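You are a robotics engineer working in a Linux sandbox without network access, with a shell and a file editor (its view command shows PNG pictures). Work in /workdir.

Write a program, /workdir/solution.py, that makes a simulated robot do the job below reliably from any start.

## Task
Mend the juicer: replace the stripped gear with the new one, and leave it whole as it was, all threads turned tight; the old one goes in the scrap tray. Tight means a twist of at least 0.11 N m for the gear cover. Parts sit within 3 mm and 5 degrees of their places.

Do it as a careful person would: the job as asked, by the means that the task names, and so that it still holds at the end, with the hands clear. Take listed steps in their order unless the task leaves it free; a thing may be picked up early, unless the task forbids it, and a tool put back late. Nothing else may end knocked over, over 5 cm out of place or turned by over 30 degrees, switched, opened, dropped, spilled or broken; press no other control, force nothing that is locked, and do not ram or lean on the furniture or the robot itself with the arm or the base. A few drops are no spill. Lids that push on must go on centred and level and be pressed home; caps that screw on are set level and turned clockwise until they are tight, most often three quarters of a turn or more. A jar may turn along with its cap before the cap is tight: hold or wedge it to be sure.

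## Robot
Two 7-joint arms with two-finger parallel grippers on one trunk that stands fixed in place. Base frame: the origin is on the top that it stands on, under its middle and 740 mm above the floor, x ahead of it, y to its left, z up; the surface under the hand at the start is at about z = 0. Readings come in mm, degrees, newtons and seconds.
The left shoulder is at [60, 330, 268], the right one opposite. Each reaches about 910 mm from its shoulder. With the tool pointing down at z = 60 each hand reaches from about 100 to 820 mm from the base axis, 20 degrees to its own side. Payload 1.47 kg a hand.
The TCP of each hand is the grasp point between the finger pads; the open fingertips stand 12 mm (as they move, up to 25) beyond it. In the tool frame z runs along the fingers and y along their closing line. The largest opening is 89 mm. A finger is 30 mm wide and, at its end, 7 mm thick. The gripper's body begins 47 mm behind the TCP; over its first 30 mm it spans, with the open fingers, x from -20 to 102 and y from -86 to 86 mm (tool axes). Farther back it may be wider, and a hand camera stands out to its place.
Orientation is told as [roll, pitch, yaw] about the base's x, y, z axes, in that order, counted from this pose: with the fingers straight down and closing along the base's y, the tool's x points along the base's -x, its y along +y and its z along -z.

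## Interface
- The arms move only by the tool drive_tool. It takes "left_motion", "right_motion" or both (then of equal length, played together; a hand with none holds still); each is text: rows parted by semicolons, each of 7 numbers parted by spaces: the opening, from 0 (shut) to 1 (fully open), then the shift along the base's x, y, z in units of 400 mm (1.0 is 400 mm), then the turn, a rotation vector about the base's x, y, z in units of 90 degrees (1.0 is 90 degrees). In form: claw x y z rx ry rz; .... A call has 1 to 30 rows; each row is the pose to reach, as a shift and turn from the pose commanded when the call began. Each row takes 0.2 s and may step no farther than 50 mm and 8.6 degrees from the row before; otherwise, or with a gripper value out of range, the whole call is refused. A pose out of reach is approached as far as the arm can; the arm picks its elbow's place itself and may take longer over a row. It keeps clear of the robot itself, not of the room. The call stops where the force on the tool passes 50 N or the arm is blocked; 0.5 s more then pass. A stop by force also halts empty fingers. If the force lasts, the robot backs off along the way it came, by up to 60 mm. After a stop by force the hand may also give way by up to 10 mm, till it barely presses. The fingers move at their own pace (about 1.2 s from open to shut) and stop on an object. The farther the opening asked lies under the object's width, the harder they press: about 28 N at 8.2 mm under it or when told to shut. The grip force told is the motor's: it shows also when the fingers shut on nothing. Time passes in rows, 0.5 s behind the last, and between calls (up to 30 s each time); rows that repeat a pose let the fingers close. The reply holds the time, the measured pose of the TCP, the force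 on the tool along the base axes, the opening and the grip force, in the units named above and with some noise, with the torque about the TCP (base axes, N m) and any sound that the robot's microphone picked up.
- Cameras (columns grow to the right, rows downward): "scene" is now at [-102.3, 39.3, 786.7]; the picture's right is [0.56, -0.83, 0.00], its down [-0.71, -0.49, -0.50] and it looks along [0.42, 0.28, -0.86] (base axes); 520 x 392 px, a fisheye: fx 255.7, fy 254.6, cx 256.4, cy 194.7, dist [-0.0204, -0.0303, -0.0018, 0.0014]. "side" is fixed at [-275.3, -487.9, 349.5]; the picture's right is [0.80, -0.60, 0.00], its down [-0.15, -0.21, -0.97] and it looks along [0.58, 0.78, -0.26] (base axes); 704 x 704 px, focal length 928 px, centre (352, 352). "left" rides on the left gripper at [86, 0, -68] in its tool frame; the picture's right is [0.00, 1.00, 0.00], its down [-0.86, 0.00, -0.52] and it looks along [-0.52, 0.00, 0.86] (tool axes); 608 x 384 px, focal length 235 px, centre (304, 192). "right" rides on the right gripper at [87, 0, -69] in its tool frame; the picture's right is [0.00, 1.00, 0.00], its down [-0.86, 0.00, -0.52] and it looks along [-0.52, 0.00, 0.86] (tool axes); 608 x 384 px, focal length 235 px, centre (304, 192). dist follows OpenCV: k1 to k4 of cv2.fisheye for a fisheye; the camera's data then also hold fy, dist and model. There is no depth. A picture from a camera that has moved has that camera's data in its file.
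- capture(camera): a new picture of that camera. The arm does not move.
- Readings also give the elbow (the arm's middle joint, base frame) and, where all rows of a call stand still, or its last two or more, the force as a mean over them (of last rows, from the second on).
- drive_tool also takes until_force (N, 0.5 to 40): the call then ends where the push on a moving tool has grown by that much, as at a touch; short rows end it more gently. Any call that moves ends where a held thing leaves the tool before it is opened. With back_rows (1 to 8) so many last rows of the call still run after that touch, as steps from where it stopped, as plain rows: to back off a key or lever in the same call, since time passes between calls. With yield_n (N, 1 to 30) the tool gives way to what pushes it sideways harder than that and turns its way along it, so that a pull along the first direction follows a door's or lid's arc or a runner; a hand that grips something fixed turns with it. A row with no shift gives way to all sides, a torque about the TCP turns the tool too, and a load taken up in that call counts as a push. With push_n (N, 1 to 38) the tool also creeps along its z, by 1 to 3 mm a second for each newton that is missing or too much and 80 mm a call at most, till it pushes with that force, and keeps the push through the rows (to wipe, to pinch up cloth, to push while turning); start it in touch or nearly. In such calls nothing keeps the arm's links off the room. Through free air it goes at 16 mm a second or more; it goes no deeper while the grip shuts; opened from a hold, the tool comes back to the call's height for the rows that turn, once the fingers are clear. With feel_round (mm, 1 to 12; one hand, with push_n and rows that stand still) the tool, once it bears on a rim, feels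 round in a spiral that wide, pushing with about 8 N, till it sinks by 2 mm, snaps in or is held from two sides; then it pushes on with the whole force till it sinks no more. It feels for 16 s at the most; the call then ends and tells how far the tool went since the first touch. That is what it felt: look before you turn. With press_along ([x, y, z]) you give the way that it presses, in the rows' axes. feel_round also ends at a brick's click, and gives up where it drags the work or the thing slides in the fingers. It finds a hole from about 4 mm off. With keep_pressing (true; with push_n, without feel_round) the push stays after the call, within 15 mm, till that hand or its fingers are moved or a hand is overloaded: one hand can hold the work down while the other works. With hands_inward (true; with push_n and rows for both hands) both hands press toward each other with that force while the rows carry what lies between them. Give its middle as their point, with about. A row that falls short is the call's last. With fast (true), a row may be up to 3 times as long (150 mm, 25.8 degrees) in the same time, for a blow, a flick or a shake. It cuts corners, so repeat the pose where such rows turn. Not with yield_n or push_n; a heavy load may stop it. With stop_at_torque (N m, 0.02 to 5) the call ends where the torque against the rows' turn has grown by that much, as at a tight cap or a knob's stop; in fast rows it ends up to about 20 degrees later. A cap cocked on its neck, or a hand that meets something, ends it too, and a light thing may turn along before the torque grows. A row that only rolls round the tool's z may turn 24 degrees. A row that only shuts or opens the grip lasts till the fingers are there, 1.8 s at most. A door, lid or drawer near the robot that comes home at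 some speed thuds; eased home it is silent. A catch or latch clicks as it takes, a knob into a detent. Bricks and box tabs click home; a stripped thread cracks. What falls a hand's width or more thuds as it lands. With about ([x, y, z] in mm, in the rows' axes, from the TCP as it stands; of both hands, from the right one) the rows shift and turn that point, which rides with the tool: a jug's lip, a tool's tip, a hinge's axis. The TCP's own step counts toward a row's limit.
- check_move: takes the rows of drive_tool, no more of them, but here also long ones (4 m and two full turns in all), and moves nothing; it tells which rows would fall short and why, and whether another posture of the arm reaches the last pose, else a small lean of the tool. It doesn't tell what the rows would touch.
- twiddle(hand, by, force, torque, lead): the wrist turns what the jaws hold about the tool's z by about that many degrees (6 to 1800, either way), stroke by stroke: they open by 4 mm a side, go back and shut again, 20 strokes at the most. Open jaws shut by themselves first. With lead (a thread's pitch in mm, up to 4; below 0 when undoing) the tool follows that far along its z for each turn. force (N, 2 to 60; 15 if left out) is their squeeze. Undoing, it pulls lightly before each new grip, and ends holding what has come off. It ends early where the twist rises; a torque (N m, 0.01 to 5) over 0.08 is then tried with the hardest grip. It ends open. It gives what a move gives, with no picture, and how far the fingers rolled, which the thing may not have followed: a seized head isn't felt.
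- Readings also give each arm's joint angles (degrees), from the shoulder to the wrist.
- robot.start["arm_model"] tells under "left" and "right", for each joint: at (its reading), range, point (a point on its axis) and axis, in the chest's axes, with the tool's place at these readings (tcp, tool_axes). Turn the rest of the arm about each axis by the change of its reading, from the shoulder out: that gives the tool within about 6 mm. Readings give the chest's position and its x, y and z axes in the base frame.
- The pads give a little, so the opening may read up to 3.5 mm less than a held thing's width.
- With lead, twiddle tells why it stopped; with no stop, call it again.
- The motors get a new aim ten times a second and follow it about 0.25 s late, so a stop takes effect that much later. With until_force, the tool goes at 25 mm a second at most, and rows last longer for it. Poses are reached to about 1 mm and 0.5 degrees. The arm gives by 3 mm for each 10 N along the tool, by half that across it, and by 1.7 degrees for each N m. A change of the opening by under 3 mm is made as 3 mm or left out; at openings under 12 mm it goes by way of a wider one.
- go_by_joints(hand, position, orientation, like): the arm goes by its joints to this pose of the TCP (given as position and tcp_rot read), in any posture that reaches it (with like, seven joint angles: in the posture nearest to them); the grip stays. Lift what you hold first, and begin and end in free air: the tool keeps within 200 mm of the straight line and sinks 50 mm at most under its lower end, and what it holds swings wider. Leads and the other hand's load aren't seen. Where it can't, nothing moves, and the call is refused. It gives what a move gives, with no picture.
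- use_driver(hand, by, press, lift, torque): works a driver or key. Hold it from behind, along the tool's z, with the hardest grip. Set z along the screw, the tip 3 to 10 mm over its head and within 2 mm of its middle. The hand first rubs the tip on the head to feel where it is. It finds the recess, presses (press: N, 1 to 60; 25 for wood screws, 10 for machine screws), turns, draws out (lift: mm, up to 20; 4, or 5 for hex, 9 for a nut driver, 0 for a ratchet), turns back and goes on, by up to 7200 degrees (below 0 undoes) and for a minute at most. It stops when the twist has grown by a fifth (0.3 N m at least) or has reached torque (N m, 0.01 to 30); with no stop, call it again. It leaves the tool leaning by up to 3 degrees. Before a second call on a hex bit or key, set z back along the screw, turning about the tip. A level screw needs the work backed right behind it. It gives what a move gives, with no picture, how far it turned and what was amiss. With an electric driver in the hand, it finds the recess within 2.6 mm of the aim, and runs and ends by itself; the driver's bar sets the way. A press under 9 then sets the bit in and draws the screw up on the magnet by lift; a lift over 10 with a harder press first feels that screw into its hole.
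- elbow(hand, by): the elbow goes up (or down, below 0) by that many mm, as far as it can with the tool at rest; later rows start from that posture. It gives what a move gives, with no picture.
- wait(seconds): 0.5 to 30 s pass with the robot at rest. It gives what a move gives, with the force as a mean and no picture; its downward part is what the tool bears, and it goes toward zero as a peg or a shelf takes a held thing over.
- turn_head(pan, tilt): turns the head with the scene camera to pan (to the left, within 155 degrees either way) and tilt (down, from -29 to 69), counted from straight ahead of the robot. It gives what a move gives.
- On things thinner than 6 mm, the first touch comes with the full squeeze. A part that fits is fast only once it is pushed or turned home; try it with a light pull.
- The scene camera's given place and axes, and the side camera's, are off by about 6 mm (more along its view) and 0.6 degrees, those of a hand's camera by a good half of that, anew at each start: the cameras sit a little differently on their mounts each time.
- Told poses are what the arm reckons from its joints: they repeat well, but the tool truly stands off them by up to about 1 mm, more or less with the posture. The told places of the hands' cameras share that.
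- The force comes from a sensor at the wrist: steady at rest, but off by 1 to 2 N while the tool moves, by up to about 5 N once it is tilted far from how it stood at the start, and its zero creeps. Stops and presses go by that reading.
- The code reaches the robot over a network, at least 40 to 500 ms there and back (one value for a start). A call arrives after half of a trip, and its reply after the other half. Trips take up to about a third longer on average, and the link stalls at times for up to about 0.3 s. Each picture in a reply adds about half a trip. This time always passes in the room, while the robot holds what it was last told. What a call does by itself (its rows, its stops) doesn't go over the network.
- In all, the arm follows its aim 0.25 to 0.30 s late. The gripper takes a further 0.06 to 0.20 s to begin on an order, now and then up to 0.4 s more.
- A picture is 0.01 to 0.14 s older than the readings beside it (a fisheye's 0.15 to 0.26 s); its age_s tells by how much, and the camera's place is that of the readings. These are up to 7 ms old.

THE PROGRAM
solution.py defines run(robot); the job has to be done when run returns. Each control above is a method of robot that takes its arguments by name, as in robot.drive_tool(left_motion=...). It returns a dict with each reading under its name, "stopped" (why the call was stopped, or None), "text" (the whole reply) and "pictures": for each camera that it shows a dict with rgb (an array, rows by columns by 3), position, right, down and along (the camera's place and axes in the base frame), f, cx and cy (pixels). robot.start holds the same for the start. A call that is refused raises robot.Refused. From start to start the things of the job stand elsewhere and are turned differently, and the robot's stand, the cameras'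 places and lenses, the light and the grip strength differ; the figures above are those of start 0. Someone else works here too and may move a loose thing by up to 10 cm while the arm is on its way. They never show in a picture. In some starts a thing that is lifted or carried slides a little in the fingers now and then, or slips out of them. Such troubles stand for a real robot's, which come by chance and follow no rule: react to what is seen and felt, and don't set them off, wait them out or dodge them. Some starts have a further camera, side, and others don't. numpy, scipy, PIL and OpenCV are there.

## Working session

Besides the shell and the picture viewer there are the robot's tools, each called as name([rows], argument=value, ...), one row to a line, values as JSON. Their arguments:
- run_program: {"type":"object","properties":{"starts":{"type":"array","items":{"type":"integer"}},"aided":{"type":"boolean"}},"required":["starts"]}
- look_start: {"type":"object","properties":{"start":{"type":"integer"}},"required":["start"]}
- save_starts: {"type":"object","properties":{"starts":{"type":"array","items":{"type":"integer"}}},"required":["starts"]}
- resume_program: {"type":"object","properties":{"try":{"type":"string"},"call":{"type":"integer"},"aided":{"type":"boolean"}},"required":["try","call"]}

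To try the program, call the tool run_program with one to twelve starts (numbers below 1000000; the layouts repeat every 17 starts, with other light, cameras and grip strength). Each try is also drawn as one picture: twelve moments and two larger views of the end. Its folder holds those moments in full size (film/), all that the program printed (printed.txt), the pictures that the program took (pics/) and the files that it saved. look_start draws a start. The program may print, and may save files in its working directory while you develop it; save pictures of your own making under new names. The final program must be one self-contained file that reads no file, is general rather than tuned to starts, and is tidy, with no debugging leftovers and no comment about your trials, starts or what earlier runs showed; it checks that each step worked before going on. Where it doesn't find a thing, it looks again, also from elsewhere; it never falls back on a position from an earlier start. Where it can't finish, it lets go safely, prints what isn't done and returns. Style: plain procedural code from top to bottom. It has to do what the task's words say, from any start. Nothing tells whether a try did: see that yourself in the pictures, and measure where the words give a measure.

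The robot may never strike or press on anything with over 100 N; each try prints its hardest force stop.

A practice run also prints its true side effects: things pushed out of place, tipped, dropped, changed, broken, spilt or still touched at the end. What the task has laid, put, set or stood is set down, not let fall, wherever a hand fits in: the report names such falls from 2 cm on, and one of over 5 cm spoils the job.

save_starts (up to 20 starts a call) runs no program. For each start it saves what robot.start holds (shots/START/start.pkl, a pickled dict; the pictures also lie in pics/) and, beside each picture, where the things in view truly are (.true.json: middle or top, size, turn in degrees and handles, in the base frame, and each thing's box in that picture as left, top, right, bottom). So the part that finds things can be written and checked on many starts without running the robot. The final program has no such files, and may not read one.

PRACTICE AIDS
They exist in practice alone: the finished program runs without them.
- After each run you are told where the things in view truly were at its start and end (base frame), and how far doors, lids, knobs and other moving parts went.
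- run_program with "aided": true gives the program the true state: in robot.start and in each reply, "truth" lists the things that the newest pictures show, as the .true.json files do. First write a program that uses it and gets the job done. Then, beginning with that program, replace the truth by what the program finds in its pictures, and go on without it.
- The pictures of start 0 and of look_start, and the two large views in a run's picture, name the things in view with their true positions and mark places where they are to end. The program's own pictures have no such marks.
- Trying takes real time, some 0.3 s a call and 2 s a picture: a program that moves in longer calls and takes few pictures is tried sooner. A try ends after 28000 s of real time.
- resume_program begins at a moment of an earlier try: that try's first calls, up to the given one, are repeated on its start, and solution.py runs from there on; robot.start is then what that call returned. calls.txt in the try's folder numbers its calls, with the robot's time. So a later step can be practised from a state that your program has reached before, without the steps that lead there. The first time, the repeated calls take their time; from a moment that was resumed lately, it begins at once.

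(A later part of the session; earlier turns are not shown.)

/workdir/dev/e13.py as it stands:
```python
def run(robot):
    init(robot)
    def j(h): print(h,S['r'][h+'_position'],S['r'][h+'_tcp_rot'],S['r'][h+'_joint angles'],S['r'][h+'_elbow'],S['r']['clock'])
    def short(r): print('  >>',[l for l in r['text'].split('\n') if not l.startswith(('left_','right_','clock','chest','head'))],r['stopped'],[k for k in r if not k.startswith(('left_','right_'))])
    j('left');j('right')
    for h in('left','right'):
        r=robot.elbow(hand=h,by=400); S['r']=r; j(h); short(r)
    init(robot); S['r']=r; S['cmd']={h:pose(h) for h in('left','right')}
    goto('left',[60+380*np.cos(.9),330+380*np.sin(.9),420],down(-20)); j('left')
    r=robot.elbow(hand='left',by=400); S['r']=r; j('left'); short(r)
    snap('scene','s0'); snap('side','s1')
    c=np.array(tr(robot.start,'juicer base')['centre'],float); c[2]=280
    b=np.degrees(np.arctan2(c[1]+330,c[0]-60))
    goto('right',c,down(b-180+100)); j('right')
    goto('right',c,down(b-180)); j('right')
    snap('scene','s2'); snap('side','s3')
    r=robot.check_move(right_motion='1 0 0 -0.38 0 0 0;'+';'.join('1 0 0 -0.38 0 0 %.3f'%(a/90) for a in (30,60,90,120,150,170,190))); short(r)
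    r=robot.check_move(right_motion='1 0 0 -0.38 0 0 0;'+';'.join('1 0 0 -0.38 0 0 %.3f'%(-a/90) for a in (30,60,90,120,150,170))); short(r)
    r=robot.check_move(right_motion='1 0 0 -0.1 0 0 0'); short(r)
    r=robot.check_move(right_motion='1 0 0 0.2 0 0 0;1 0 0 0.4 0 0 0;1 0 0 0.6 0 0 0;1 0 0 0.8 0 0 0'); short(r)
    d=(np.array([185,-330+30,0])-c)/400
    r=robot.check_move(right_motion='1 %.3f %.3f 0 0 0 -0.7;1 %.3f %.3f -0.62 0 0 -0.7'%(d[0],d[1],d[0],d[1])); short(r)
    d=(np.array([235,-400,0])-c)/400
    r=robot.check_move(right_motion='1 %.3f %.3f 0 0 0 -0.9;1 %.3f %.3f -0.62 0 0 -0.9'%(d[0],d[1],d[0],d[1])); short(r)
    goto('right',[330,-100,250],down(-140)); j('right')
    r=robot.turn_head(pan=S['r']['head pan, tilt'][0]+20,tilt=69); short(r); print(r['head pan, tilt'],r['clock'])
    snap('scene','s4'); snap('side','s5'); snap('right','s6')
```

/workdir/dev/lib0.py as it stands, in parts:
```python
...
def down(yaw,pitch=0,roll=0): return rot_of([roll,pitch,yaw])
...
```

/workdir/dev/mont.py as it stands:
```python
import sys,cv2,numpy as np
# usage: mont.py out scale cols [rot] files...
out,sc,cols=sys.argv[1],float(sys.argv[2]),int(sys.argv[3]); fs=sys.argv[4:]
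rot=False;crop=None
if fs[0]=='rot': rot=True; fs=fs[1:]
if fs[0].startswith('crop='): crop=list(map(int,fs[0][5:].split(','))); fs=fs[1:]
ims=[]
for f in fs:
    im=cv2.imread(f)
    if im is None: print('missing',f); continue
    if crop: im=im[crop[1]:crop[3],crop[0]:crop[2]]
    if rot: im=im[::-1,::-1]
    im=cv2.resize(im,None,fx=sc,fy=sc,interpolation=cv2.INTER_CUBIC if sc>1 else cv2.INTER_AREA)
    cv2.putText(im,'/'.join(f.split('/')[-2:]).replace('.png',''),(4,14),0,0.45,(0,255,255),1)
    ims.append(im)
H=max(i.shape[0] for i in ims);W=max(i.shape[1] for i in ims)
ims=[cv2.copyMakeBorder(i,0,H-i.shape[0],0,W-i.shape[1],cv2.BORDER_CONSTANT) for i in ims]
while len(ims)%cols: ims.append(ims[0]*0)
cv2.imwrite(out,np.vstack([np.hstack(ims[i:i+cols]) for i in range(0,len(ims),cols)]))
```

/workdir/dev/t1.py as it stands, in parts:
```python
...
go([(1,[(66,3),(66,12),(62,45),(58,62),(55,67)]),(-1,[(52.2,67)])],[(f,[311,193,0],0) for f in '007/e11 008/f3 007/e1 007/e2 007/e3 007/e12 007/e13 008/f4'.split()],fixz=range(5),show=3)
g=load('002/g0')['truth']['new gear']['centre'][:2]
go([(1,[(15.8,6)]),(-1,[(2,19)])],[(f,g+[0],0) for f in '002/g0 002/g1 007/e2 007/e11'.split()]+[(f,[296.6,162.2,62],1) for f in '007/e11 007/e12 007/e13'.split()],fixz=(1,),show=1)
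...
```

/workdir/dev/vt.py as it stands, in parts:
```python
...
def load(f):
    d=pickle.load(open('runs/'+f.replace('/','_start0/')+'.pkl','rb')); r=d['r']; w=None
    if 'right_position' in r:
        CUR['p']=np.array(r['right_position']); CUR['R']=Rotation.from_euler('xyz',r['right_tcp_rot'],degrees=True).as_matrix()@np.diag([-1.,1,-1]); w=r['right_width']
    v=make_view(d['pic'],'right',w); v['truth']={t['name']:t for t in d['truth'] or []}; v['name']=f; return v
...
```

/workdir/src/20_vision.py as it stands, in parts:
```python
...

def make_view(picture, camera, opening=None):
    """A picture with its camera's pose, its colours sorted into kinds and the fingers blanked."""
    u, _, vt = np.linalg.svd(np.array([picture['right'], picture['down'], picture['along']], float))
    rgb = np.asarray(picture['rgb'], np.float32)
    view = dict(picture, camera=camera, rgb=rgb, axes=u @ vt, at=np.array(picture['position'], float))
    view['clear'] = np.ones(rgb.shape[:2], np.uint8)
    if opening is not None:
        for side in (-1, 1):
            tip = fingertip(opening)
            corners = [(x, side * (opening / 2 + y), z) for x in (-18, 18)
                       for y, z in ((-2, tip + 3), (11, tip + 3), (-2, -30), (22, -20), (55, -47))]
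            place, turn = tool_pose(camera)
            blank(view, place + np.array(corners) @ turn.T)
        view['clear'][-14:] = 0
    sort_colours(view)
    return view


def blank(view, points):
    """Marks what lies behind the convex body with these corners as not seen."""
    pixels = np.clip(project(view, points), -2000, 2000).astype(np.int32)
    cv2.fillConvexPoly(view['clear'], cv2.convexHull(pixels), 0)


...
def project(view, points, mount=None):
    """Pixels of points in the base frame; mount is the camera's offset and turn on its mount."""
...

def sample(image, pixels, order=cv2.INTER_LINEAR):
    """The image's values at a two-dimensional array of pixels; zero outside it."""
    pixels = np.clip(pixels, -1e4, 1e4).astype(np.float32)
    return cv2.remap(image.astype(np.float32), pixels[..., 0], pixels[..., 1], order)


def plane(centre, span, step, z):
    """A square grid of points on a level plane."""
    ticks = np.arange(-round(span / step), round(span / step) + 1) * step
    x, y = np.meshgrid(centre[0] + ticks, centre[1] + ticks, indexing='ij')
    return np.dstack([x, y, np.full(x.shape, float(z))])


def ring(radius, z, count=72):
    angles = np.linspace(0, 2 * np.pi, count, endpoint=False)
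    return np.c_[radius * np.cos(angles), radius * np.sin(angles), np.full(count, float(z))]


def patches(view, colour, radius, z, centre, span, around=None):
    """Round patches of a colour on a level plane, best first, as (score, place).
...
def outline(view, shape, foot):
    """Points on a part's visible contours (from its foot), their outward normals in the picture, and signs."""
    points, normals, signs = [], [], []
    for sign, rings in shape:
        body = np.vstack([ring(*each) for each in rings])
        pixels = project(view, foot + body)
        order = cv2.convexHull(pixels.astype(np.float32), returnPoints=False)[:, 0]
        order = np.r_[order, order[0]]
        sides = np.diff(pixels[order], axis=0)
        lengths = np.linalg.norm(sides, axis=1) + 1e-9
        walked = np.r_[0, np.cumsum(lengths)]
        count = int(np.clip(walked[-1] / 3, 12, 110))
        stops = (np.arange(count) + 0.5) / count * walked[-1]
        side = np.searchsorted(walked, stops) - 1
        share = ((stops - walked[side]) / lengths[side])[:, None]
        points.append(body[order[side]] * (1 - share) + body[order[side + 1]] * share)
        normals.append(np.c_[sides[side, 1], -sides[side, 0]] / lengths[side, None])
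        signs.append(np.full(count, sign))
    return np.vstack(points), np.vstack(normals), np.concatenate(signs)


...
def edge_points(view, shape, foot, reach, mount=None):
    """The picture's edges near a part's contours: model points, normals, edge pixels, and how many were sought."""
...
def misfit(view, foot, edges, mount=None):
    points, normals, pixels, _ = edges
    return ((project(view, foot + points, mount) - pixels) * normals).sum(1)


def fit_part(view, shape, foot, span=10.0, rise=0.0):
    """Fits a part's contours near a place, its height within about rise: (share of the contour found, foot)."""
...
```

```bash
cd /workdir; head -8 runs/014_start16/printed.txt | cut -c1-200; head -8 runs/014_start8/printed.txt | cut -c1-200; python dev/mont.py pics/a.png 0.68 4 runs/014_start16/s{2,3,4,5}.png runs/014_start8/s{2,3,4,5}.png; ls -la --time-style=full-iso runs/014_start16/s*.png runs/014_start8/s*.png | awk '{print $7,$9}'; python -c "
import pickle
print(pickle.load(open('shots/8/start.pkl','rb'))['arm_model']['right'])"
```

```text
left [405.4, 490.1, 334.7] [-0.3, 0.1, 0.3] [-51.1, -20.5, 21.4, 118.3, 7.6, 81.2, 148.2] [38.9, 273.9, 559.7] 0.0
right [386.3, 64.5, 317.7] [0.0, 0.0, 0.0] [46.3, 6.5, 4.4, 94.5, -0.5, 79.1, -129.2] [116.1, -265.9, 553.2] 0.0
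left [405.4, 490.1, 334.7] [-0.3, 0.1, 0.3] [-51.1, -20.5, 21.4, 118.3, 7.6, 81.2, 148.3] [38.9, 273.9, 559.7] 1.6
  >> ['left hand out of reach, approached as far as the arm can: row 1'] None ['stopped', 'text', 'clock', 'left hand out of reach, approached as far as the arm can', 'chest position', 'chest axes', '
right [386.3, 64.5, 317.8] [0.0, 0.0, 0.0] [46.3, 6.5, 4.4, 94.5, -0.5, 79.1, -129.2] [116.1, -265.9, 553.2] 2.6
  >> ['right hand out of reach, approached as far as the arm can: row 1'] None ['stopped', 'text', 'clock', 'right hand out of reach, approached as far as the arm can', 'chest position', 'chest axes',
left [296.2, 627.8, 419.2] [-0.2, -0.2, -20.2] [-54.9, -16.2, 2.5, 102.0, 0.9, 94.3, 107.4] [44.1, 303.0, 564.1] 4.5
left [296.0, 627.8, 420.0] [-0.1, 0.0, -20.1] [-54.9, -16.2, 2.6, 101.9, 0.8, 94.3, 107.5] [44.1, 303.0, 564.1] 5.6
left [364.8, 468.1, 317.8] [0.0, 0.0, 0.0] [-38.6, -28.9, 11.0, 128.7, 5.4, 79.8, 150.1] [-9.1, 262.2, 549.0] 0.0
right [388.0, 52.4, 318.6] [0.0, 0.0, 0.0] [42.5, 4.9, 7.3, 96.3, -0.7, 78.8, -130.1] [112.1, -273.0, 555.9] 0.0
left [364.6, 468.2, 317.8] [0.0, 0.0, 0.0] [-38.6, -28.9, 11.0, 128.7, 5.4, 79.8, 150.1] [-9.1, 262.2, 549.0] 0.9
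  >> ['left hand out of reach, approached as far as the arm can: row 1'] None ['stopped', 'text', 'clock', 'left hand out of reach, approached as far as the arm can', 'chest position', 'chest axes', '
right [388.0, 52.4, 318.6] [0.0, 0.0, 0.0] [42.5, 4.8, 7.3, 96.4, -0.7, 78.8, -130.1] [112.1, -273.0, 555.9] 1.9
  >> ['right hand out of reach, approached as far as the arm can: row 1'] None ['stopped', 'text', 'clock', 'right hand out of reach, approached as far as the arm can', 'chest position', 'chest axes',
left [295.8, 628.4, 420.5] [-0.2, -0.2, -20.0] [-42.2, -16.3, -7.7, 101.8, -1.9, 94.5, 110.3] [31.0, 313.0, 564.0] 3.8
left [295.6, 627.9, 420.0] [-0.1, -0.2, -20.0] [-42.2, -16.5, -7.6, 102.0, -2.0, 94.3, 110.4] [31.0, 313.0, 564.0] 4.7
16:33:33.517841886 runs/014_start16/s0.png
16:33:35.081841816 runs/014_start16/s1.png
16:33:41.801841514 runs/014_start16/s2.png
16:33:43.389841443 runs/014_start16/s3.png
16:33:58.709840755 runs/014_start16/s4.png
16:34:00.177840689 runs/014_start16/s5.png
16:34:01.549840627 runs/014_start16/s6.png
16:33:29.045842087 runs/014_start8/s0.png
16:33:30.289842031 runs/014_start8/s1.png
16:33:36.225841765 runs/014_start8/s2.png
16:33:37.665841700 runs/014_start8/s3.png
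16:33:53.157841004 runs/014_start8/s4.png
16:33:54.293840953 runs/014_start8/s5.png
16:33:55.413840903 runs/014_start8/s6.png
{'at': [42.48, 4.85, 7.3, 96.35, -0.66, 78.83, -130.13], 'range': [[-175.0, 175.0], [-116.0, 118.0], [-175.0, 175.0], [-3.0, 181.0], [-175.0, 175.0], [-95.0, 178.0], [-175.0, 175.0]], 'point': [[60.0, -330.0, 0.0], [60.0, -330.0, 0.0], [78.3, -313.3, 292.0], [112.0, -273.3, 287.6], [338.9, -5.5, 297.3], [338.9, -5.5, 297.3], [388.0, 52.6, 200.3]], 'axis': [[0.0, 0.0, 1.0], [-0.6753, 0.7376, 0.0], [0.0624, 0.0571, 0.9964], [-0.7632, 0.6461, 0.0107], [0.6323, 0.7501, -0.1936], [-0.7647, 0.6444, -0.0005], [0.0005, -0.0002, -1.0]], 'slides': [False, False, False, False, False, False, False], 'tcp': [388.0, 52.6, 50.5], 'tool_axes': [[-1.0, -0.0002, -0.0005], [-0.0002, 1.0, -0.0002], [0.0005, -0.0002, -1.0]]}
```

View /workdir/pics/a.png

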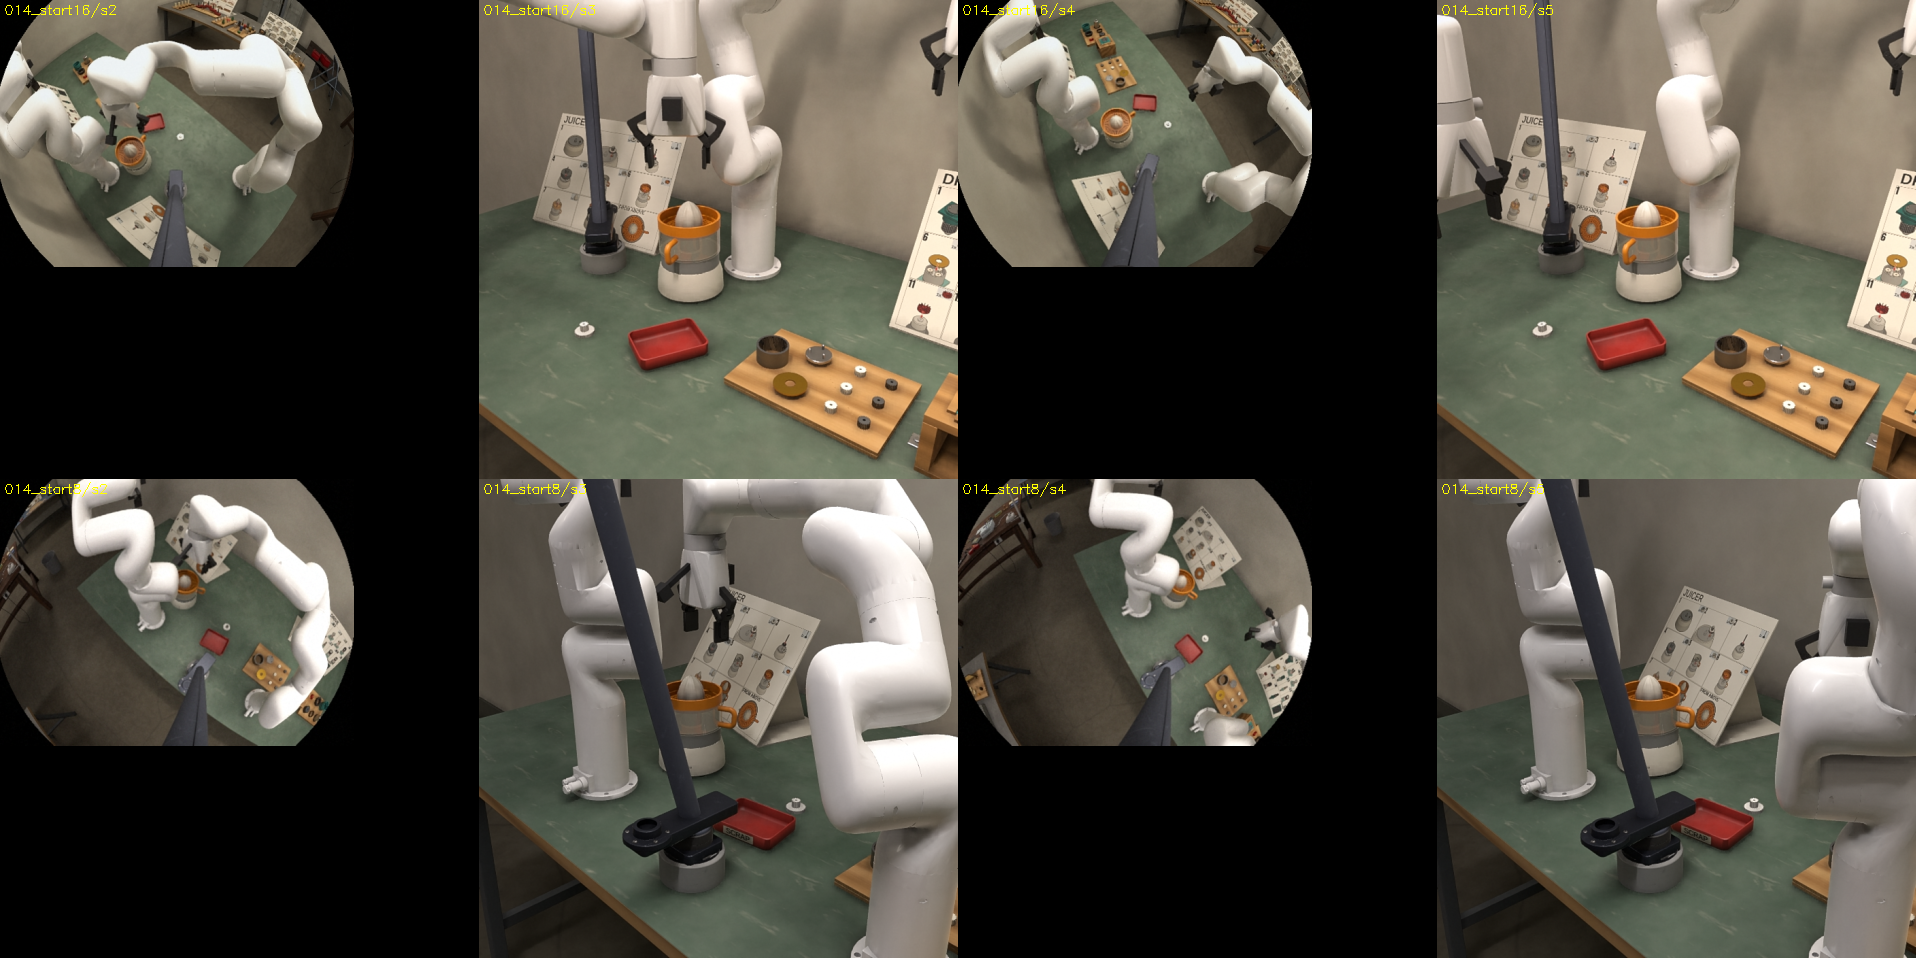

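```bash
cd /workdir; cat > src/00_head.py <<'E'
"""Mends the juicer: takes it apart, swaps the stripped gear for the new one and builds it up again.

Lengths are in mm, angles in degrees, places in the robot's base frame. A part's place is that of its
foot: the middle of its underside.
"""
import cv2
import numpy as np
from scipy import ndimage
from scipy.optimize import least_squares
from scipy.spatial.transform import Rotation

# seat: height of the foot on the juicer. grip: height of the TCP over the foot. opening and width: the
# fingers before and after they shut. patch: colour, radius and height of the part seen from above.
# shape: contours as (sign, rings); each is the outline of its rings (radius, height), and the sign
# tells whether it is lighter (1) or darker (-1) than what lies around it.
PARTS = {
    'base': dict(radius=68, height=81, seat=0, patch=('grey', 64, 45),
                 shape=[(1, [(67.6, 3), (68, 12), (65, 45), (59.5, 62), (54.5, 67)]), (-1, [(52.1, 66.6)])]),
    'old gear': dict(radius=17, height=19, seat=62, grip=31, opening=22, width=13.3, patch=('yellow', 16, 8),
                     shape=[(0, [(16.2, 6)]), (-1, [(1.8, 18.5)])]),
    'new gear': dict(radius=17, height=19, seat=62, grip=31, opening=22, width=13.3, patch=('white', 16, 8),
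                     shape=[(1, [(16.2, 6)]), (-1, [(1.8, 18.5)])]),
    'drive gear': dict(radius=27, height=104, seat=70, grip=62, opening=36, width=12, patch=('dark', 26, 6),
                       shape=[(0, [(26.5, 0), (26, 7)]), (-1, [(6, 20), (6, 99), (4, 103)])]),
    'cover': dict(radius=59, height=49, seat=62, grip=64, opening=54, width=38.7, patch=('grey', 59, 20),
                  shape=[(0, [(59.1, 25.8)]), (-1, [(6.8, 49)])]),
    'jug': dict(radius=62, height=72, seat=89, grip=45, opening=36, width=10.8, patch=('orange', 61, 66),
                shape=[(0, [(61.5, 52), (61.4, 71.8)]), (-1, [(57.2, 70.8)])]),
    'cone': dict(radius=27, height=52, seat=139, grip=28, opening=70, width=54, patch=('white', 27, 18),
                 shape=[(1, [(27.4, 1), (27.1, 16), (23.7, 28), (16.6, 40), (7.8, 49), (1, 52)])]),
    'tray': dict(radius=72, height=25, patch=('red', 55, 14)),
}
TRAY_FLOOR = 4.0
HANDLE_GRIP = 86.0          # from the jug's axis to where its handle is held
PIN_RADIUS = 34.0           # from the juicer's axis to the small gear's pin
COVER_GRIP = 128.5          # lowest TCP at the cover's knob that keeps the palm off the shaft
THREAD_LEAD = 3.0
THREAD_TURN = 540.0
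TIGHTEN_TO = 0.16           # N m
FULL_OPENING = 88.8
SHOULDER = {'left': np.array([60.0, 330.0, 0.0]), 'right': np.array([60.0, -330.0, 0.0])}
INWARD = {'left': -1, 'right': 1}
LEVELS = (0, 30, 55, 85, 120, 165, 220, 280)
CELL = 5.0

NOW = {}        # the robot, its newest readings and the hand at work
AIM = {}        # for each hand: the commanded place, orientation, unwound yaw and opening
MOUNT = {}      # for each camera: its offset and turn on its mount
ROOM = {}       # what is known of the free space over the table
PLACES = {}     # for each thing: where its foot was last seen or put
HELD = {}       # the part in the hand and its foot in tool axes


class Trouble(Exception):
    """A step did not work."""


def wrap(angle):
    return (angle + 180) % 360 - 180


def heading(angle):
    return np.array([np.cos(np.radians(angle)), np.sin(np.radians(angle)), 0.0])


def bearing(start, end):
    offset = np.asarray(end) - start
    return np.degrees(np.arctan2(offset[..., 1], offset[..., 0]))


def apart(one, other):
    return np.linalg.norm((np.asarray(one) - other)[..., :2], axis=-1)


def at_height(place, z):
    return np.array([place[0], place[1], z], float)


E
cat > src/10_motion.py <<'E'
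# ---------------------------------------------------------------- arms

def order(control, **arguments):
    """Calls a control of the robot and keeps its readings."""
    reply = getattr(NOW['robot'], control)(**arguments)
    NOW.update({key: value for key, value in reply.items() if key.startswith(('left_', 'right_', 'head'))})
    return reply


def orientation(roll, pitch, yaw):
    return Rotation.from_euler('xyz', [roll, pitch, yaw], degrees=True).as_matrix() @ np.diag([-1.0, 1.0, -1.0])


def tool_pose(hand):
    return np.array(NOW[hand + '_position'], float), orientation(*NOW[hand + '_tcp_rot'])


def fingertip(opening):
    """How far the fingertips stand beyond the TCP."""
    return np.sqrt(55 ** 2 - (opening / 2 - 9) ** 2) - 30


def trust_readings(hand, share=1.0):
    """Moves the hand's commanded pose, as this program reckons it, toward the measured one."""
    aim = AIM[hand]
    place, turn = tool_pose(hand)
    slip = Rotation.from_matrix(turn @ aim['turn'].T).as_rotvec()
    aim['place'] = aim['place'] + share * (place - aim['place'])
    aim['turn'] = Rotation.from_rotvec(share * slip).as_matrix() @ aim['turn']
    aim['yaw'] += share * wrap(NOW[hand + '_tcp_rot'][2] - aim['yaw'])


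def wrist_angle(hand, place, yaw):
    """About where the last joint stands with the tool at this place and yaw."""
    swing = wrap(bearing(SHOULDER[hand], place) - bearing(SHOULDER[hand], AIM[hand]['place']))
    return wrap(INWARD[hand] * NOW[hand + '_joint angles'][6] + swing - yaw + AIM[hand]['yaw'])


def unwound(hand, place, yaw):
    """The same yaw, counted so that the wrist gets there within its range."""
    swing = wrap(bearing(SHOULDER[hand], place) - bearing(SHOULDER[hand], AIM[hand]['place']))
    return AIM[hand]['yaw'] + INWARD[hand] * NOW[hand + '_joint angles'][6] + swing - wrist_angle(hand, place, yaw)


def steps_through(hand, stops, pace, turn_pace):
    """Cuts the way through these (place, yaw) into steps of at most that many mm and degrees."""
    place, yaw = AIM[hand]['place'], AIM[hand]['yaw']
    steps = []
    for next_place, next_yaw in stops:
        count = int(np.ceil(max(np.linalg.norm(next_place - place) / pace, abs(next_yaw - yaw) / turn_pace) - 0.01))
        steps += [(place + (next_place - place) * i / count, yaw + (next_yaw - yaw) * i / count)
                  for i in range(1, count + 1)]
        place, yaw = next_place, next_yaw
    return steps or [(place, yaw)]


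def motion_rows(hand, steps, opening):
    aim = AIM[hand]
    rows = []
    for place, yaw in steps:
        turn = Rotation.from_matrix(orientation(0, 0, yaw) @ aim['turn'].T).as_rotvec(degrees=True)
        numbers = np.r_[min(opening / FULL_OPENING, 1), (place - aim['place']) / 400, turn / 90]
        rows.append(' '.join('%.5f' % number for number in numbers))
    return {hand + '_motion': '; '.join(rows)}


def drive(stops, opening=None, pace=35.0, turn_pace=7.5, settle=1, **options):
    """Moves the working hand through these (place, yaw), fingers down. Gives why it stopped short, or None."""
    hand = NOW['hand']
    aim = AIM[hand]
    aim['opening'] = aim['opening'] if opening is None else opening
    steps = steps_through(hand, stops, pace, turn_pace)
    steps += steps[-1:] * settle
    while steps:
        count = min(len(steps), 30)
        while abs(steps[count - 1][1] - aim['yaw']) > 175:
            count -= 1
        reply = order('drive_tool', **motion_rows(hand, steps[:count], aim['opening']), **options)
        (place, yaw), steps = steps[count - 1], steps[count:]
        reached = tool_pose(hand)[0]
        short = 'out of reach' in reply['text'] and (
            np.linalg.norm(reached - place) > 3 or abs(wrap(NOW[hand + '_tcp_rot'][2] - yaw)) > 3)
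        if reply['stopped'] and 'until_force' in options:
            aim.update(place=at_height(place, reached[2]), turn=orientation(0, 0, yaw), yaw=yaw)
            if apart(reached, place) > 3:
                trust_readings(hand)
        elif reply['stopped'] or short or 'feel_round' in options:
            trust_readings(hand)
        else:
            aim.update(place=place, turn=orientation(0, 0, yaw), yaw=yaw)
            if 'push_n' in options:
                aim['place'] = at_height(place, reached[2])
            trust_readings(hand, 0.25)
        if reply['stopped'] or short:
            return reply['stopped'] or 'out of reach'
    return None


def set_height(z, **options):
    aim = AIM[NOW['hand']]
    return drive([(at_height(aim['place'], z), aim['yaw'])], **options)


def feel_down(z, pace=2.5, force=3.0):
    """Lowers the hand to z, or till it touches something. Gives why it stopped, or None."""
    return set_height(z, pace=pace, until_force=force, settle=0)


def set_fingers(opening):
    set_height(AIM[NOW['hand']]['place'][2], opening=opening)
    return NOW[NOW['hand'] + '_width']


def hand_height():
    return NOW[NOW['hand'] + '_position'][2]


def first_refused(stops, opening):
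    """The number of the first of these stops that the arm would not get to, or None."""
    hand = NOW['hand']
    steps = steps_through(hand, stops, 1e4, 80)
    aim = AIM[hand]
    rows = ['%.4f %.5f %.5f %.5f 0 0 %.5f' % (min(opening / FULL_OPENING, 1), *(place - aim['place']) / 400,
                                              (yaw - aim['yaw']) / 90) for place, yaw in steps]
    text = order('check_move', **{hand + '_motion': '; '.join(rows)})['text']
    if 'fall short' not in text:
        return None
    row = int(text.split('row ')[1].replace(',', ' ').split()[0])
    return next((i for i in range(len(stops)) if len(steps_through(hand, stops[:i + 1], 1e4, 80)) >= row), 0)


def go_to_posture(hand, joints):
    """Brings an arm into a posture by its joints."""
    model = NOW['arm_model'][hand]
    place, turn = np.array(model['tcp'], float), np.array(model['tool_axes'], float).T
    for i in reversed(range(7)):
        axis = np.array(model['axis'][i]) / np.linalg.norm(model['axis'][i])
        swing = Rotation.from_rotvec(axis * (joints[i] - model['at'][i]), degrees=True).as_matrix()
        place, turn = model['point'][i] + swing @ (place - model['point'][i]), swing @ turn
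    angles = Rotation.from_matrix(turn @ orientation(0, 0, 0)).as_euler('xyz', degrees=True)
    order('go_by_joints', hand=hand, position=(place + NOW['chest position']).tolist(),
          orientation=angles.tolist(), like=[float(angle) for angle in joints])
    trust_readings(hand)


E
cat > src/30_room.py <<'E'


# ---------------------------------------------------------------- free space

def carve(view):
    """Nothing stands in a line of sight that ends on bare table: that bounds the height of things under it."""
    bare = cv2.morphologyEx(view['is']['table'] * view['clear'], cv2.MORPH_OPEN, np.ones((3, 3), np.uint8))
    for z in LEVELS[:-1]:
        if z < view['at'][2] - 20:
            free = sample(bare, project(view, ROOM['grid'] + [0, 0, z])) > 0.99
            ROOM['top'][free] = np.minimum(ROOM['top'][free], z)
    ROOM.pop('gaps', None)


def signed_distance(free):
    inside, outside = (cv2.distanceTransform(side.astype(np.uint8), cv2.DIST_L2, 5) for side in (free, ~free))
    return (inside - outside) * CELL


def room_gaps():
    """For each level, the distance to things that may be taller; last, the distance to the table's edge."""
    if 'gaps' not in ROOM:
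        top = ROOM['top']
        pieces, count = ndimage.label(top == 0)
        large = np.flatnonzero(np.bincount(pieces.ravel())[1:] * CELL ** 2 > 15000) + 1
        table = np.zeros(top.shape, np.uint8)
        if len(large):
            corners = np.argwhere(np.isin(pieces, large))[:, ::-1].astype(np.int32)
            cv2.fillConvexPoly(table, cv2.convexHull(corners), 1)
        known = table == 0
        for place, radius in ROOM['known']:
            known |= apart(ROOM['grid'], place) < radius
        layers = [(top == 0) & (table > 0)] + [(top <= z) | known for z in LEVELS[1:]] + [table > 0]
        ROOM['gaps'] = np.array([signed_distance(layer) for layer in layers])
    return ROOM['gaps']


def gap_at(layer, points):
    cells = np.round((points[..., :2] - ROOM['grid'][0, 0, :2]) / CELL).astype(int).clip(0, len(ROOM['grid']) - 1)
    return room_gaps()[layer, cells[..., 0], cells[..., 1]]


def on_juicer(name):
    return name == 'base' or (name in PLACES and PLACES[name][2] > 40)


def clearance(points, ignore=()):
    """The level distance from points to the nearest thing that may reach up to them."""
    gap = gap_at(np.searchsorted(LEVELS, points[..., 2], 'right').clip(1, len(LEVELS)) - 1, points)
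    posts = [(place, PARTS[name]['radius'], place[2] + PARTS[name]['height'] + 10)
             for name, place in PLACES.items() if name not in ignore and name != HELD.get('name')]
    if 'handle' in ROOM and 'jug' not in ignore and HELD.get('name') != 'jug':
        posts.append((PLACES['jug'] + HANDLE_GRIP * heading(ROOM['handle']), 18, PLACES['jug'][2] + 60))
    pan = heading(NOW['head pan, tilt'][0])
    posts += [(np.zeros(3), 50, 75), (55 * pan, 32, 110), (-75 * pan, 40, 110), (-15 * pan, 35, np.inf)]
    posts += [(shoulder, 70, np.inf) for shoulder in SHOULDER.values()]
    for place, radius, top in posts:
        gap = np.where(points[..., 2] < top, np.minimum(gap, apart(points, place) - radius), gap)
    return gap


def hand_discs(places, yaws, opening):
    """The underside of the hand, and of what it holds, at these poses: middles of level discs, and radii."""
    discs = [(0, 0, -47, 50), (55, 0, -47, 25), (82, 0, -47, 25)]
    for side in (-1, 1):
        discs += [(0, side * (opening / 2 + 3), fingertip(opening), 17), (0, side * (opening / 2 + 24), -15, 20)]
    if HELD:
        discs.append((*HELD['foot'], PARTS[HELD['name']]['radius']))
    x, y, z, radii = np.array(discs, float).T
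    cos, sin = np.cos(np.radians(yaws))[..., None], np.sin(np.radians(yaws))[..., None]
    offsets = np.stack(np.broadcast_arrays(-x * cos - y * sin, y * cos - x * sin, -z), -1)
    return places[..., None, :] + offsets, radii


def hand_clearance(places, yaws, opening, ignore=()):
    middles, radii = hand_discs(places, yaws, opening)
    return (clearance(middles, ignore) - radii).min(-1)


def pose_cost(places, yaws, opening, ignore=()):
    """How unfit these poses are: near things, over the table's edge (a wall may be there), or far round."""
    hand = NOW['hand']
    middles, radii = hand_discs(places, yaws, opening)
    near = np.maximum(25 - hand_clearance(places, yaws, opening, ignore), 0)
    over = np.maximum(20 - (gap_at(-1, middles) - radii).min(-1), 0)
    twist = abs(wrist_angle(hand, places, yaws))
    return near + near ** 2 / 10 + 0.4 * over + twist / 30 + np.maximum(twist - 140, 0)


def highest_reach(hand, place):
    return 21 + np.sqrt(max(640 ** 2 - (apart(place, SHOULDER[hand]) - 76) ** 2, 0))


def route(place, yaw, opening):
    """Stops that lead to a pose: up as far as needed to pass over things, across, and down."""
    hand = NOW['hand']
    here, yaw_here = AIM[hand]['place'], AIM[hand]['yaw']
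    yaw = unwound(hand, place, yaw)
    shares = np.linspace(0, 1, 41)
    lowest = min(here[2], place[2])
    ceiling = max(lowest, min(highest_reach(hand, here), highest_reach(hand, place), 380))
    heights = np.arange(lowest, ceiling + 1, 8)
    starts, ends = (np.array([at_height(end, max(end[2], z)) for z in heights]) for end in (here, place))
    ways = starts[:, None] + (ends - starts)[:, None] * shares[:, None]
    widest = max(opening, AIM[hand]['opening'])
    gaps = hand_clearance(ways, yaw_here + (yaw - yaw_here) * shares, widest).min(1)
    level = np.argmax(gaps >= min(12, gaps.max() - 2))
    return [(starts[level], yaw_here), (ends[level], yaw), (place, yaw)]


def hand_opening():
    return PARTS[HELD['name']]['width'] if HELD else AIM[NOW['hand']]['opening']


def travel(place, yaw, opening=None):
    """Brings the working hand to a pose, over whatever lies between."""
    stopped = drive(route(place, yaw, hand_opening() if opening is None else opening), opening)
    if stopped:
        raise Trouble('the hand was stopped on its way: ' + stopped)


def choose_pose(options, over, opening, ignore=(), extra_cost=0.0):
    """The best of these (place, yaw) that the arm can come down to from that height, or None."""
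    places, yaws = (np.array(column, float) for column in zip(*options))
    costs = pose_cost(places, yaws, opening, ignore) + extra_cost
    for _ in range(6):
        best = np.argmin(costs)
        if not np.isfinite(costs[best]):
            break
        stops = route(at_height(places[best], over), yaws[best], opening)
        if first_refused(stops + [(places[best], stops[-1][1])], opening) is None:
            return places[best], yaws[best]
        costs[(apart(places, places[best]) < 60) & (abs(wrap(yaws - yaws[best])) < 25)] = np.inf
    return None


def clear_the_way(place):
    """Turns the head's foot away from a place near it, and draws the hand back into open space."""
    hand = NOW['hand']
    side = bearing(np.zeros(3), place)
    if apart(place, np.zeros(3)) < 220 and abs(wrap(side - NOW['head pan, tilt'][0])) < 65:
        order('turn_head', pan=float(side - np.sign(side) * 75), tilt=60.0)
    middle = (at_height(place, 0) + SHOULDER[hand] + 420 * heading(INWARD[hand] * 40)) / 2
    middle = at_height(middle, max(hand_height(), 260))
    drive(route(middle, bearing(SHOULDER[hand], middle) + 180, hand_opening()))


def reach_pose(options, over, opening, ignore=(), extra_cost=0.0):
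    """Like choose_pose, but makes room if there is no way at first."""
    pose = choose_pose(options, over, opening, ignore, extra_cost)
    if pose is None:
        clear_the_way(options[0][0])
        pose = choose_pose(options, over, opening, ignore, extra_cost)
    if pose is None:
        raise Trouble('the hand cannot get there')
    return pose


def hand_place(foot, yaw):
    """Where the TCP has to be for the held part's foot to be at this place."""
    return foot - orientation(0, 0, yaw) @ HELD['foot']


def free_spots(name):
    """Poses that set the held part down on bare table, and what speaks against each."""
    hand, part = NOW['hand'], PARTS[name]
    feet = ROOM['grid'][::3, ::3].reshape(-1, 3)
    room = clearance(feet) - part['radius']
    for other, space in (('base', 85), ('new gear', 55), ('old gear', 55), ('tray', 75)):
        if other in PLACES and other != name:
            room = np.minimum(room, apart(feet, PLACES[other]) - space - part['radius'])
    hands = SHOULDER if name.endswith(' gear') and part['height'] < 30 else [hand]
    reach = np.array([apart(feet, SHOULDER[each]) for each in hands])
    feet, room = (column[(room > 6) & (reach > 260).all(0) & (reach < 640).all(0) & (feet[:, 0] > 60)]
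                  for column in (feet, room))
    if not len(feet):
        raise Trouble('no bare table in reach for the ' + name)
    here = AIM[hand]['place']
    shares = np.linspace(0.15, 1, 18)[:, None]
    way = clearance(at_height(here, 190) + (feet - at_height(here, 0))[:, None] * shares, list(PLACES)).min(1)
    costs = (1.5 * np.maximum(30 - room, 0) + apart(feet, PLACES['base']) / 12
             + 0.6 * np.maximum(part['radius'] + 45 - way, 0) + 0.2 * np.maximum(130 - gap_at(-1, feet), 0))
    options, extra = [], []
    for i in np.argsort(costs)[:250]:
        for yaw in AIM[hand]['yaw'] + np.arange(-150, 181, 30):
            place = hand_place(feet[i], yaw)
            if 250 < apart(place, SHOULDER[hand]) < 640:
                options.append((place + [0, 0, 0.5], yaw))
                extra.append(costs[i] + abs(wrap(yaw - AIM[hand]['yaw'])) / 20)
    return options, np.array(extra)


def park(hand):
    """Lifts an arm high to its own side and turns its shoulder's housing away from the work."""
    working, NOW['hand'] = NOW.get('hand'), hand
    outward = -INWARD[hand] * bearing(SHOULDER[hand], AIM[hand]['place'])
    high = at_height(SHOULDER[hand] + 340 * heading(-INWARD[hand] * outward), 580)
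    aim = AIM[hand]
    drive([(at_height(aim['place'], max(aim['place'][2], min(380, highest_reach(hand, aim['place'])))), aim['yaw']),
           (high, aim['yaw'])], pace=45)
    swings = np.arange(outward, 76, 5)
    tips = np.array([SHOULDER[hand] + 350 * heading(-INWARD[hand] * swing) for swing in swings]).reshape(-1, 3)
    outward = max(swings[(gap_at(-1, tips) > 90) | (swings < 15)], default=outward)
    go_to_posture(hand, [-150, 5, min(150 - outward, 170), 52, 0, 128, np.clip(NOW[hand + '_joint angles'][6], -160, 160)])
    NOW['hand'] = working


def change_hands():
    """Parks the working arm and brings the other one out."""
    park(NOW['hand'])
    hand = NOW['hand'] = 'left' if NOW['hand'] == 'right' else 'right'
    joints = NOW[hand + '_joint angles']
    go_to_posture(hand, [joints[0] + joints[2], -8, 0, 62, 0, 127, joints[6]])
    front = at_height(SHOULDER[hand] + 400 * heading(INWARD[hand] * 30), 380)
    yaw = unwound(hand, front, bearing(SHOULDER[hand], front) + 180)
    drive([(at_height(front, 540), yaw), (front, yaw)], pace=45)
E
cat > src/40_finding.py <<'E'


# ---------------------------------------------------------------- finding things

def look(camera=None):
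    """A new view from a camera; that of the working hand if none is named."""
    camera = camera or NOW['hand']
    view = make_view(order('capture', camera=camera)['pictures'][camera], camera)
    if HELD and camera == NOW['hand']:
        part = PARTS[HELD['name']]
        blank(view, held_foot() + np.vstack([ring(part['radius'] + 8, z, 24) for z in (-8, part['height'])]))
    carve(view)
    return view


def held_foot():
    place, turn = tool_pose(NOW['hand'])
    return place + turn @ HELD['foot']


def sightings(view, name, foot_z, centre, span):
    """Places in a view that have the colour and size of a thing, best first, as (score, foot)."""
    colour, radius, z = PARTS[name]['patch']
    alone = foot_z < 40 and colour in ('white', 'grey', 'dark')
    found = patches(view, colour, radius, foot_z + z, centre, span, 'table' if alone else None)
    return [(score, at_height(place, foot_z)) for score, place in found
            if min(apart(place, shoulder) for shoulder in SHOULDER.values()) > 100]


def recognise(view, name, near, span=130.0):
    """The foot of a part that stands upright at the height of near and within span of it, or None."""
    part = PARTS[name]
    colour, radius, z = part['patch']
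    best, found = 0.5, None
    for guess in [near] + [foot for _, foot in sightings(view, name, near[2], near, span)[:3]]:
        share, foot = fit_part(view, part['shape'], guess, 12.0)
        pixels = project(view, foot + ring(0.72 * radius, z))[None]
        coloured = (sample(view['is'][colour], pixels) * sample(view['clear'], pixels)).sum()
        if share > best and coloured > 0.5 * sample(view['clear'], pixels).sum():
            best, found = share, foot
        if best > 0.7:
            break
    return found


def search(name, foot_z, views):
    """Looks for a thing all over the table, in these views and then from other places. Gives its rough foot."""
    middle = np.array([300.0, 0.0, 0.0])
    for more in [views] + [None] * len(LOOKOUTS):
        if more is None:
            more = look_round()
        found = [(score, foot) for view in more for score, foot in sightings(view, name, foot_z, middle, 520)
                 if score > 0.5 and gap_at(-1, foot) > 0
                 and all(apart(foot, PLACES[other]) > 0.9 * PARTS[other]['radius'] for other in PLACES if other != name)]
        if found:
            return max(found, key=lambda sighting: sighting[0])[1]
    raise Trouble('the %s is nowhere to be seen' % name)


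LOOKOUTS = ((35, 420, 0), (5, 400, -45), (60, 450, 45), (-25, 400, 0))


def look_round():
    """Views from the next of some high places over the table."""
    hand = NOW['hand']
    swing, reach, pan = LOOKOUTS[ROOM['lookouts'] % len(LOOKOUTS)]
    ROOM['lookouts'] += 1
    place = at_height(SHOULDER[hand] + reach * heading(INWARD[hand] * swing), 380)
    if gap_at(-1, place) > 60 or swing > 0:
        drive(route(place, INWARD[hand] * swing + 180, hand_opening()))
    if ROOM['lookouts'] > 1:
        order('turn_head', pan=float(INWARD[hand] * pan), tilt=60.0)
    return [look('scene'), look()]


def handle_direction(view, foot):
    """The way that the jug's handle points, or None."""
    angles = np.arange(0, 360, 0.5)
    bar = np.array([[heading(angle) * radius + [0, 0, z] for radius, z in HANDLE_LINE] for angle in angles])
    pixels = project(view, foot + bar)
    open_view = dict(view, clear=view['clear'].copy())
    blank(open_view, foot + np.vstack([ring(63, 51), ring(63, 73)]))
    seen = sample(open_view['clear'], pixels)
    share = (sample(view['is']['orange'], pixels) * seen).sum(1) / np.maximum(seen.sum(1), 3)
    share = ndimage.gaussian_filter1d(share, 2, mode='wrap')
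    narrow = share - (np.roll(share, 24) + np.roll(share, -24)) / 2
    peak = np.argmax(ndimage.uniform_filter1d(narrow, 9, mode='wrap'))
    if narrow[peak] < 0.45:
        return None
    around = np.arange(peak - 16, peak + 17)
    weights = np.maximum(share[around % len(angles)] - 0.3, 0)
    return wrap(0.5 * (around @ weights) / weights.sum())


HANDLE_LINE = ((72, 41), (77, 41), (82, 40), (87, 38), (91, 35), (94, 30), (95, 24))


def look_height(name, foot):
    """A height of the TCP from which a part is seen whole in front of the fingers."""
    top = foot[2] + PARTS[name]['height']
    if foot[2] > 40 or name == 'base':
        top = max(PLACES[each][2] + PARTS[each]['height'] for each in PLACES if on_juicer(each))
    return max(foot[2] + PARTS[name]['patch'][2] + 95, top + 45, 160 if name == 'base' else 0)


def stack():
    return [name for name in PARTS if on_juicer(name)]


def note_place(name, foot):
    """Notes where a part was seen. If the juicer was shifted, all that is on it went along."""
    if name in PLACES and on_juicer(name) and apart(foot, PLACES[name]) > 4 and name in ('base', 'cover', 'jug'):
        shift = at_height(foot - PLACES[name], 0)
        for each in stack():
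            PLACES[each] = PLACES[each] + shift
    PLACES[name] = foot


def hover_over(name, opening, low):
    """Brings the hand over a part, turned so that it has room to go down to low from there."""
    foot = PLACES[name]
    hand = NOW['hand']
    over = look_height(name, foot)
    ignore = stack() if on_juicer(name) else [name]
    yaws = AIM[hand]['yaw'] + np.arange(-165, 181, 15)
    liked = ROOM['yaws'].get('base' if on_juicer(name) else name, AIM[hand]['yaw'])
    options = [(at_height(foot, low), yaw) for yaw in np.r_[liked, yaws]]
    turning = np.array([abs(wrap(yaw - liked)) / 25 + 3 * (i > 0) for i, (_, yaw) in enumerate(options)])
    _, yaw = reach_pose(options, over, opening, ignore, turning)
    ROOM['yaws']['base' if on_juicer(name) else name] = yaw
    travel(at_height(foot, over), yaw, opening)


def examine(name, opening, low):
    """Goes over a part and fixes its place by the hand's camera. Gives the view, or None if it is not there."""
    for _ in range(4):
        if apart(AIM[NOW['hand']]['place'], PLACES[name]) > 12 or hand_height() < look_height(name, PLACES[name]) - 8:
            hover_over(name, opening, low)
        view = look()
        foot = recognise(view, name, PLACES[name])
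        if foot is None:
            hand = NOW['hand']
            set_height(min(hand_height() + 110, highest_reach(hand, AIM[hand]['place'])))
            foot = recognise(look(), name, PLACES[name], 200)
            if foot is None:
                return None
            note_place(name, foot)
            hover_over(name, opening, low)
            continue
        note_place(name, foot)
        if apart(foot, AIM[NOW['hand']]['place']) < 20:
            return view
    return None


def calibrate(name):
    """Finds how the hand's camera sits on its mount, from views of one part from several sides and heights."""
    hand, shape = NOW['hand'], PARTS[name]['shape']
    for _ in range(3):
        if examine(name, 40, look_height(name, PLACES[name])) is None:
            return False
        foot, yaw = PLACES[name], AIM[hand]['yaw']
        low = look_height(name, foot)
        high = min(low + 70, highest_reach(hand, foot) - 5)
        turns = [turn for turn in (-100, -70, -40, 40, 70, 100)
                 if abs(wrist_angle(hand, foot, yaw) - turn) < 160
                 and hand_clearance(at_height(foot, low), np.array(yaw + turn), 40, stack()) > 0]
        views = []
        for turn, z, aside in ((0, low, 0), (min(turns, default=0), low, 0), (0.5 * min(turns, default=0), high, 35),
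                               (0.5 * max(turns, default=0), high, -35), (max(turns, default=0), low, 0)):
            drive([(at_height(foot + aside * heading(yaw + turn + 90), z), yaw + turn)])
            view = look()
            share, seen = fit_part(view, shape, foot, 16.0, 9.0)
            if share > 0.5:
                views.append((view, edge_points(view, shape, seen, 2.0)))
        guess = np.r_[MOUNT[hand], foot[:2]]
        give = np.r_[[0.2] * 3, [2.0] * 3, 0, 0]
        for _ in range(2 if len(views) > 2 else 0):
            guess = least_squares(lambda x: np.concatenate(
                [misfit(view, at_height(x[6:], foot[2]), edges, x[:6]) for view, edges in views] + [x * give]),
                guess, loss='soft_l1', f_scale=0.3).x
            MOUNT[hand], PLACES[name] = guess[:6], at_height(guess[6:], foot[2])
            views = [(view, edge_points(view, shape, PLACES[name], 1.5)) for view, _ in views]
        shares = [(abs(misfit(view, PLACES[name], edges)) < 0.9).sum() / edges[3] for view, edges in views]
        if len(shares) > 2 and min(shares) > 0.55:
            return True
        MOUNT[hand] = np.zeros(6)
    return False
E
python - <<'E'
import re
s=open('/workdir/src/20_vision.py').read()
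s=s.replace("def make_view(picture, camera, opening=None):","def make_view(picture, camera):")
s=s.replace("""    if opening is not None:
        for side in (-1, 1):
            tip = fingertip(opening)
""","""    if camera != 'scene':
        opening = NOW[camera + '_width']
        tip = fingertip(opening)
        for side in (-1, 1):
""")
s=s.replace("def sample(image, pixels, order=cv2.INTER_LINEAR)","def sample(image, pixels, method=cv2.INTER_LINEAR)").replace("pixels[..., 1], order)","pixels[..., 1], method)")
s=s.replace("""        order = cv2.convexHull(pixels.astype(np.float32), returnPoints=False)[:, 0]
        order = np.r_[order, order[0]]
        sides = np.diff(pixels[order], axis=0)""","""        hull = cv2.convexHull(pixels.astype(np.float32), returnPoints=False)[:, 0]
        hull = np.r_[hull, hull[0]]
        sides = np.diff(pixels[hull], axis=0)""").replace("body[order[side]] * (1 - share) + body[order[side + 1]] * share","body[hull[side]] * (1 - share) + body[hull[side + 1]] * share")
open('/workdir/src/20_vision.py','w').write(s)
E
cat > dev/t2.py <<'E'
import pickle,json,time
for f in ['00_head','10_motion','20_vision','30_room','40_finding']: exec(open(f'src/{f}.py').read())
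ims=[]
for s in range(17):
    st=pickle.load(open(f'shots/{s}/start.pkl','rb')); NOW.update(st); PLACES.clear(); ROOM.clear()
    for c in('scene','left','right'): MOUNT[c]=np.zeros(6)
    ROOM['grid']=plane((250,0),800,CELL,0); ROOM['top']=np.full(ROOM['grid'].shape[:2],float(LEVELS[-1])); ROOM['known']=[]
    t=time.time()
    vs=[make_view(st['pictures'][c],c) for c in('scene','left','right')]
    for v in vs: carve(v)
    T={t['name']:np.array(t['centre']) for c in('scene','left','right','side') for t in json.load(open(f'shots/{s}/pics/000_{c}.true.json'))['things'] if 'centre' in t}
    out=[]
    for n,z,tn in(('jug',89,'juicer base'),('new gear',0,'new gear'),('tray',0,'scrap tray')):
        L=[(round(float(sc),2),int(apart(f,T[tn])),v['camera'][0]) for v in vs for sc,f in sightings(v,n,z,np.array([300.,0,0]),520) if gap_at(-1,f)>0]
        L.sort(reverse=True); out.append(' '.join('%.2f/%d%s'%x for x in L[:3])+' X '+' '.join('%.2f%s'%(x[0],x[2]) for x in L if x[1]>30)[:12])
    f=sightings(vs[0],'jug',89,T['juicer base'],50)[0][1]; h=handle_direction(vs[0],f)
    print(s,' | '.join(out),h and round(h),round(time.time()-t,1))
    im=cv2.applyColorMap((ROOM['top']/280*255).astype(np.uint8),cv2.COLORMAP_VIRIDIS); im[abs(room_gaps()[-1])<6]=(0,0,255)
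    ims.append(im[::-1,::-1][30:280])
ims.append(ims[0]*0)
cv2.imwrite('pics/a.png',np.vstack([np.hstack(ims[i:i+6]) for i in (0,6,12)]))
E
python dev/t2.py
```

```text
0 0.60/6l 0.59/5r 0.54/14s X 0.44s 0.31r | 0.88/6l 0.87/16s 0.74/12r X 0.49r 0.47l  | 0.83/19s 0.80/12r 0.71/25l X  -117 0.6
1 0.59/8r 0.57/8s 0.47/40l X 0.47l 0.39s  | 0.83/5s 0.48/592s 0.47/599r X 0.48s 0.47r  | 0.84/5s 0.83/10r X  -57 0.5
2 0.59/5r 0.52/5s 0.52/5l X 0.37s 0.25l | 0.74/2s 0.47/348l 0.46/461r X 0.47l 0.46r  | 0.83/3r 0.77/6l X  -135 0.5
3 0.57/13s 0.44/484s X 0.44s | 0.84/13s 0.50/526l 0.50/490r X 0.50l 0.50r  | 0.84/18s X  -97 0.5
4 0.59/6r 0.54/4s 0.53/5l X 0.44s 0.29r  | 0.85/6s 0.49/423s 0.49/420r X 0.49s 0.49r  | 0.83/12s 0.80/5r X  -98 0.5<string>:17: RuntimeWarning: overflow encountered in multiply
Traceback (most recent call last):
  File "/workdir/dev/t2.py", line 14, in <module>
    L=[(round(float(sc),2),int(apart(f,T[tn])),v['camera'][0]) for v in vs for sc,f in sightings(v,n,z,np.array([300.,0,0]),520) if gap_at(-1,f)>0]
                                       ~^^^^
KeyError: 'scrap tray'
```

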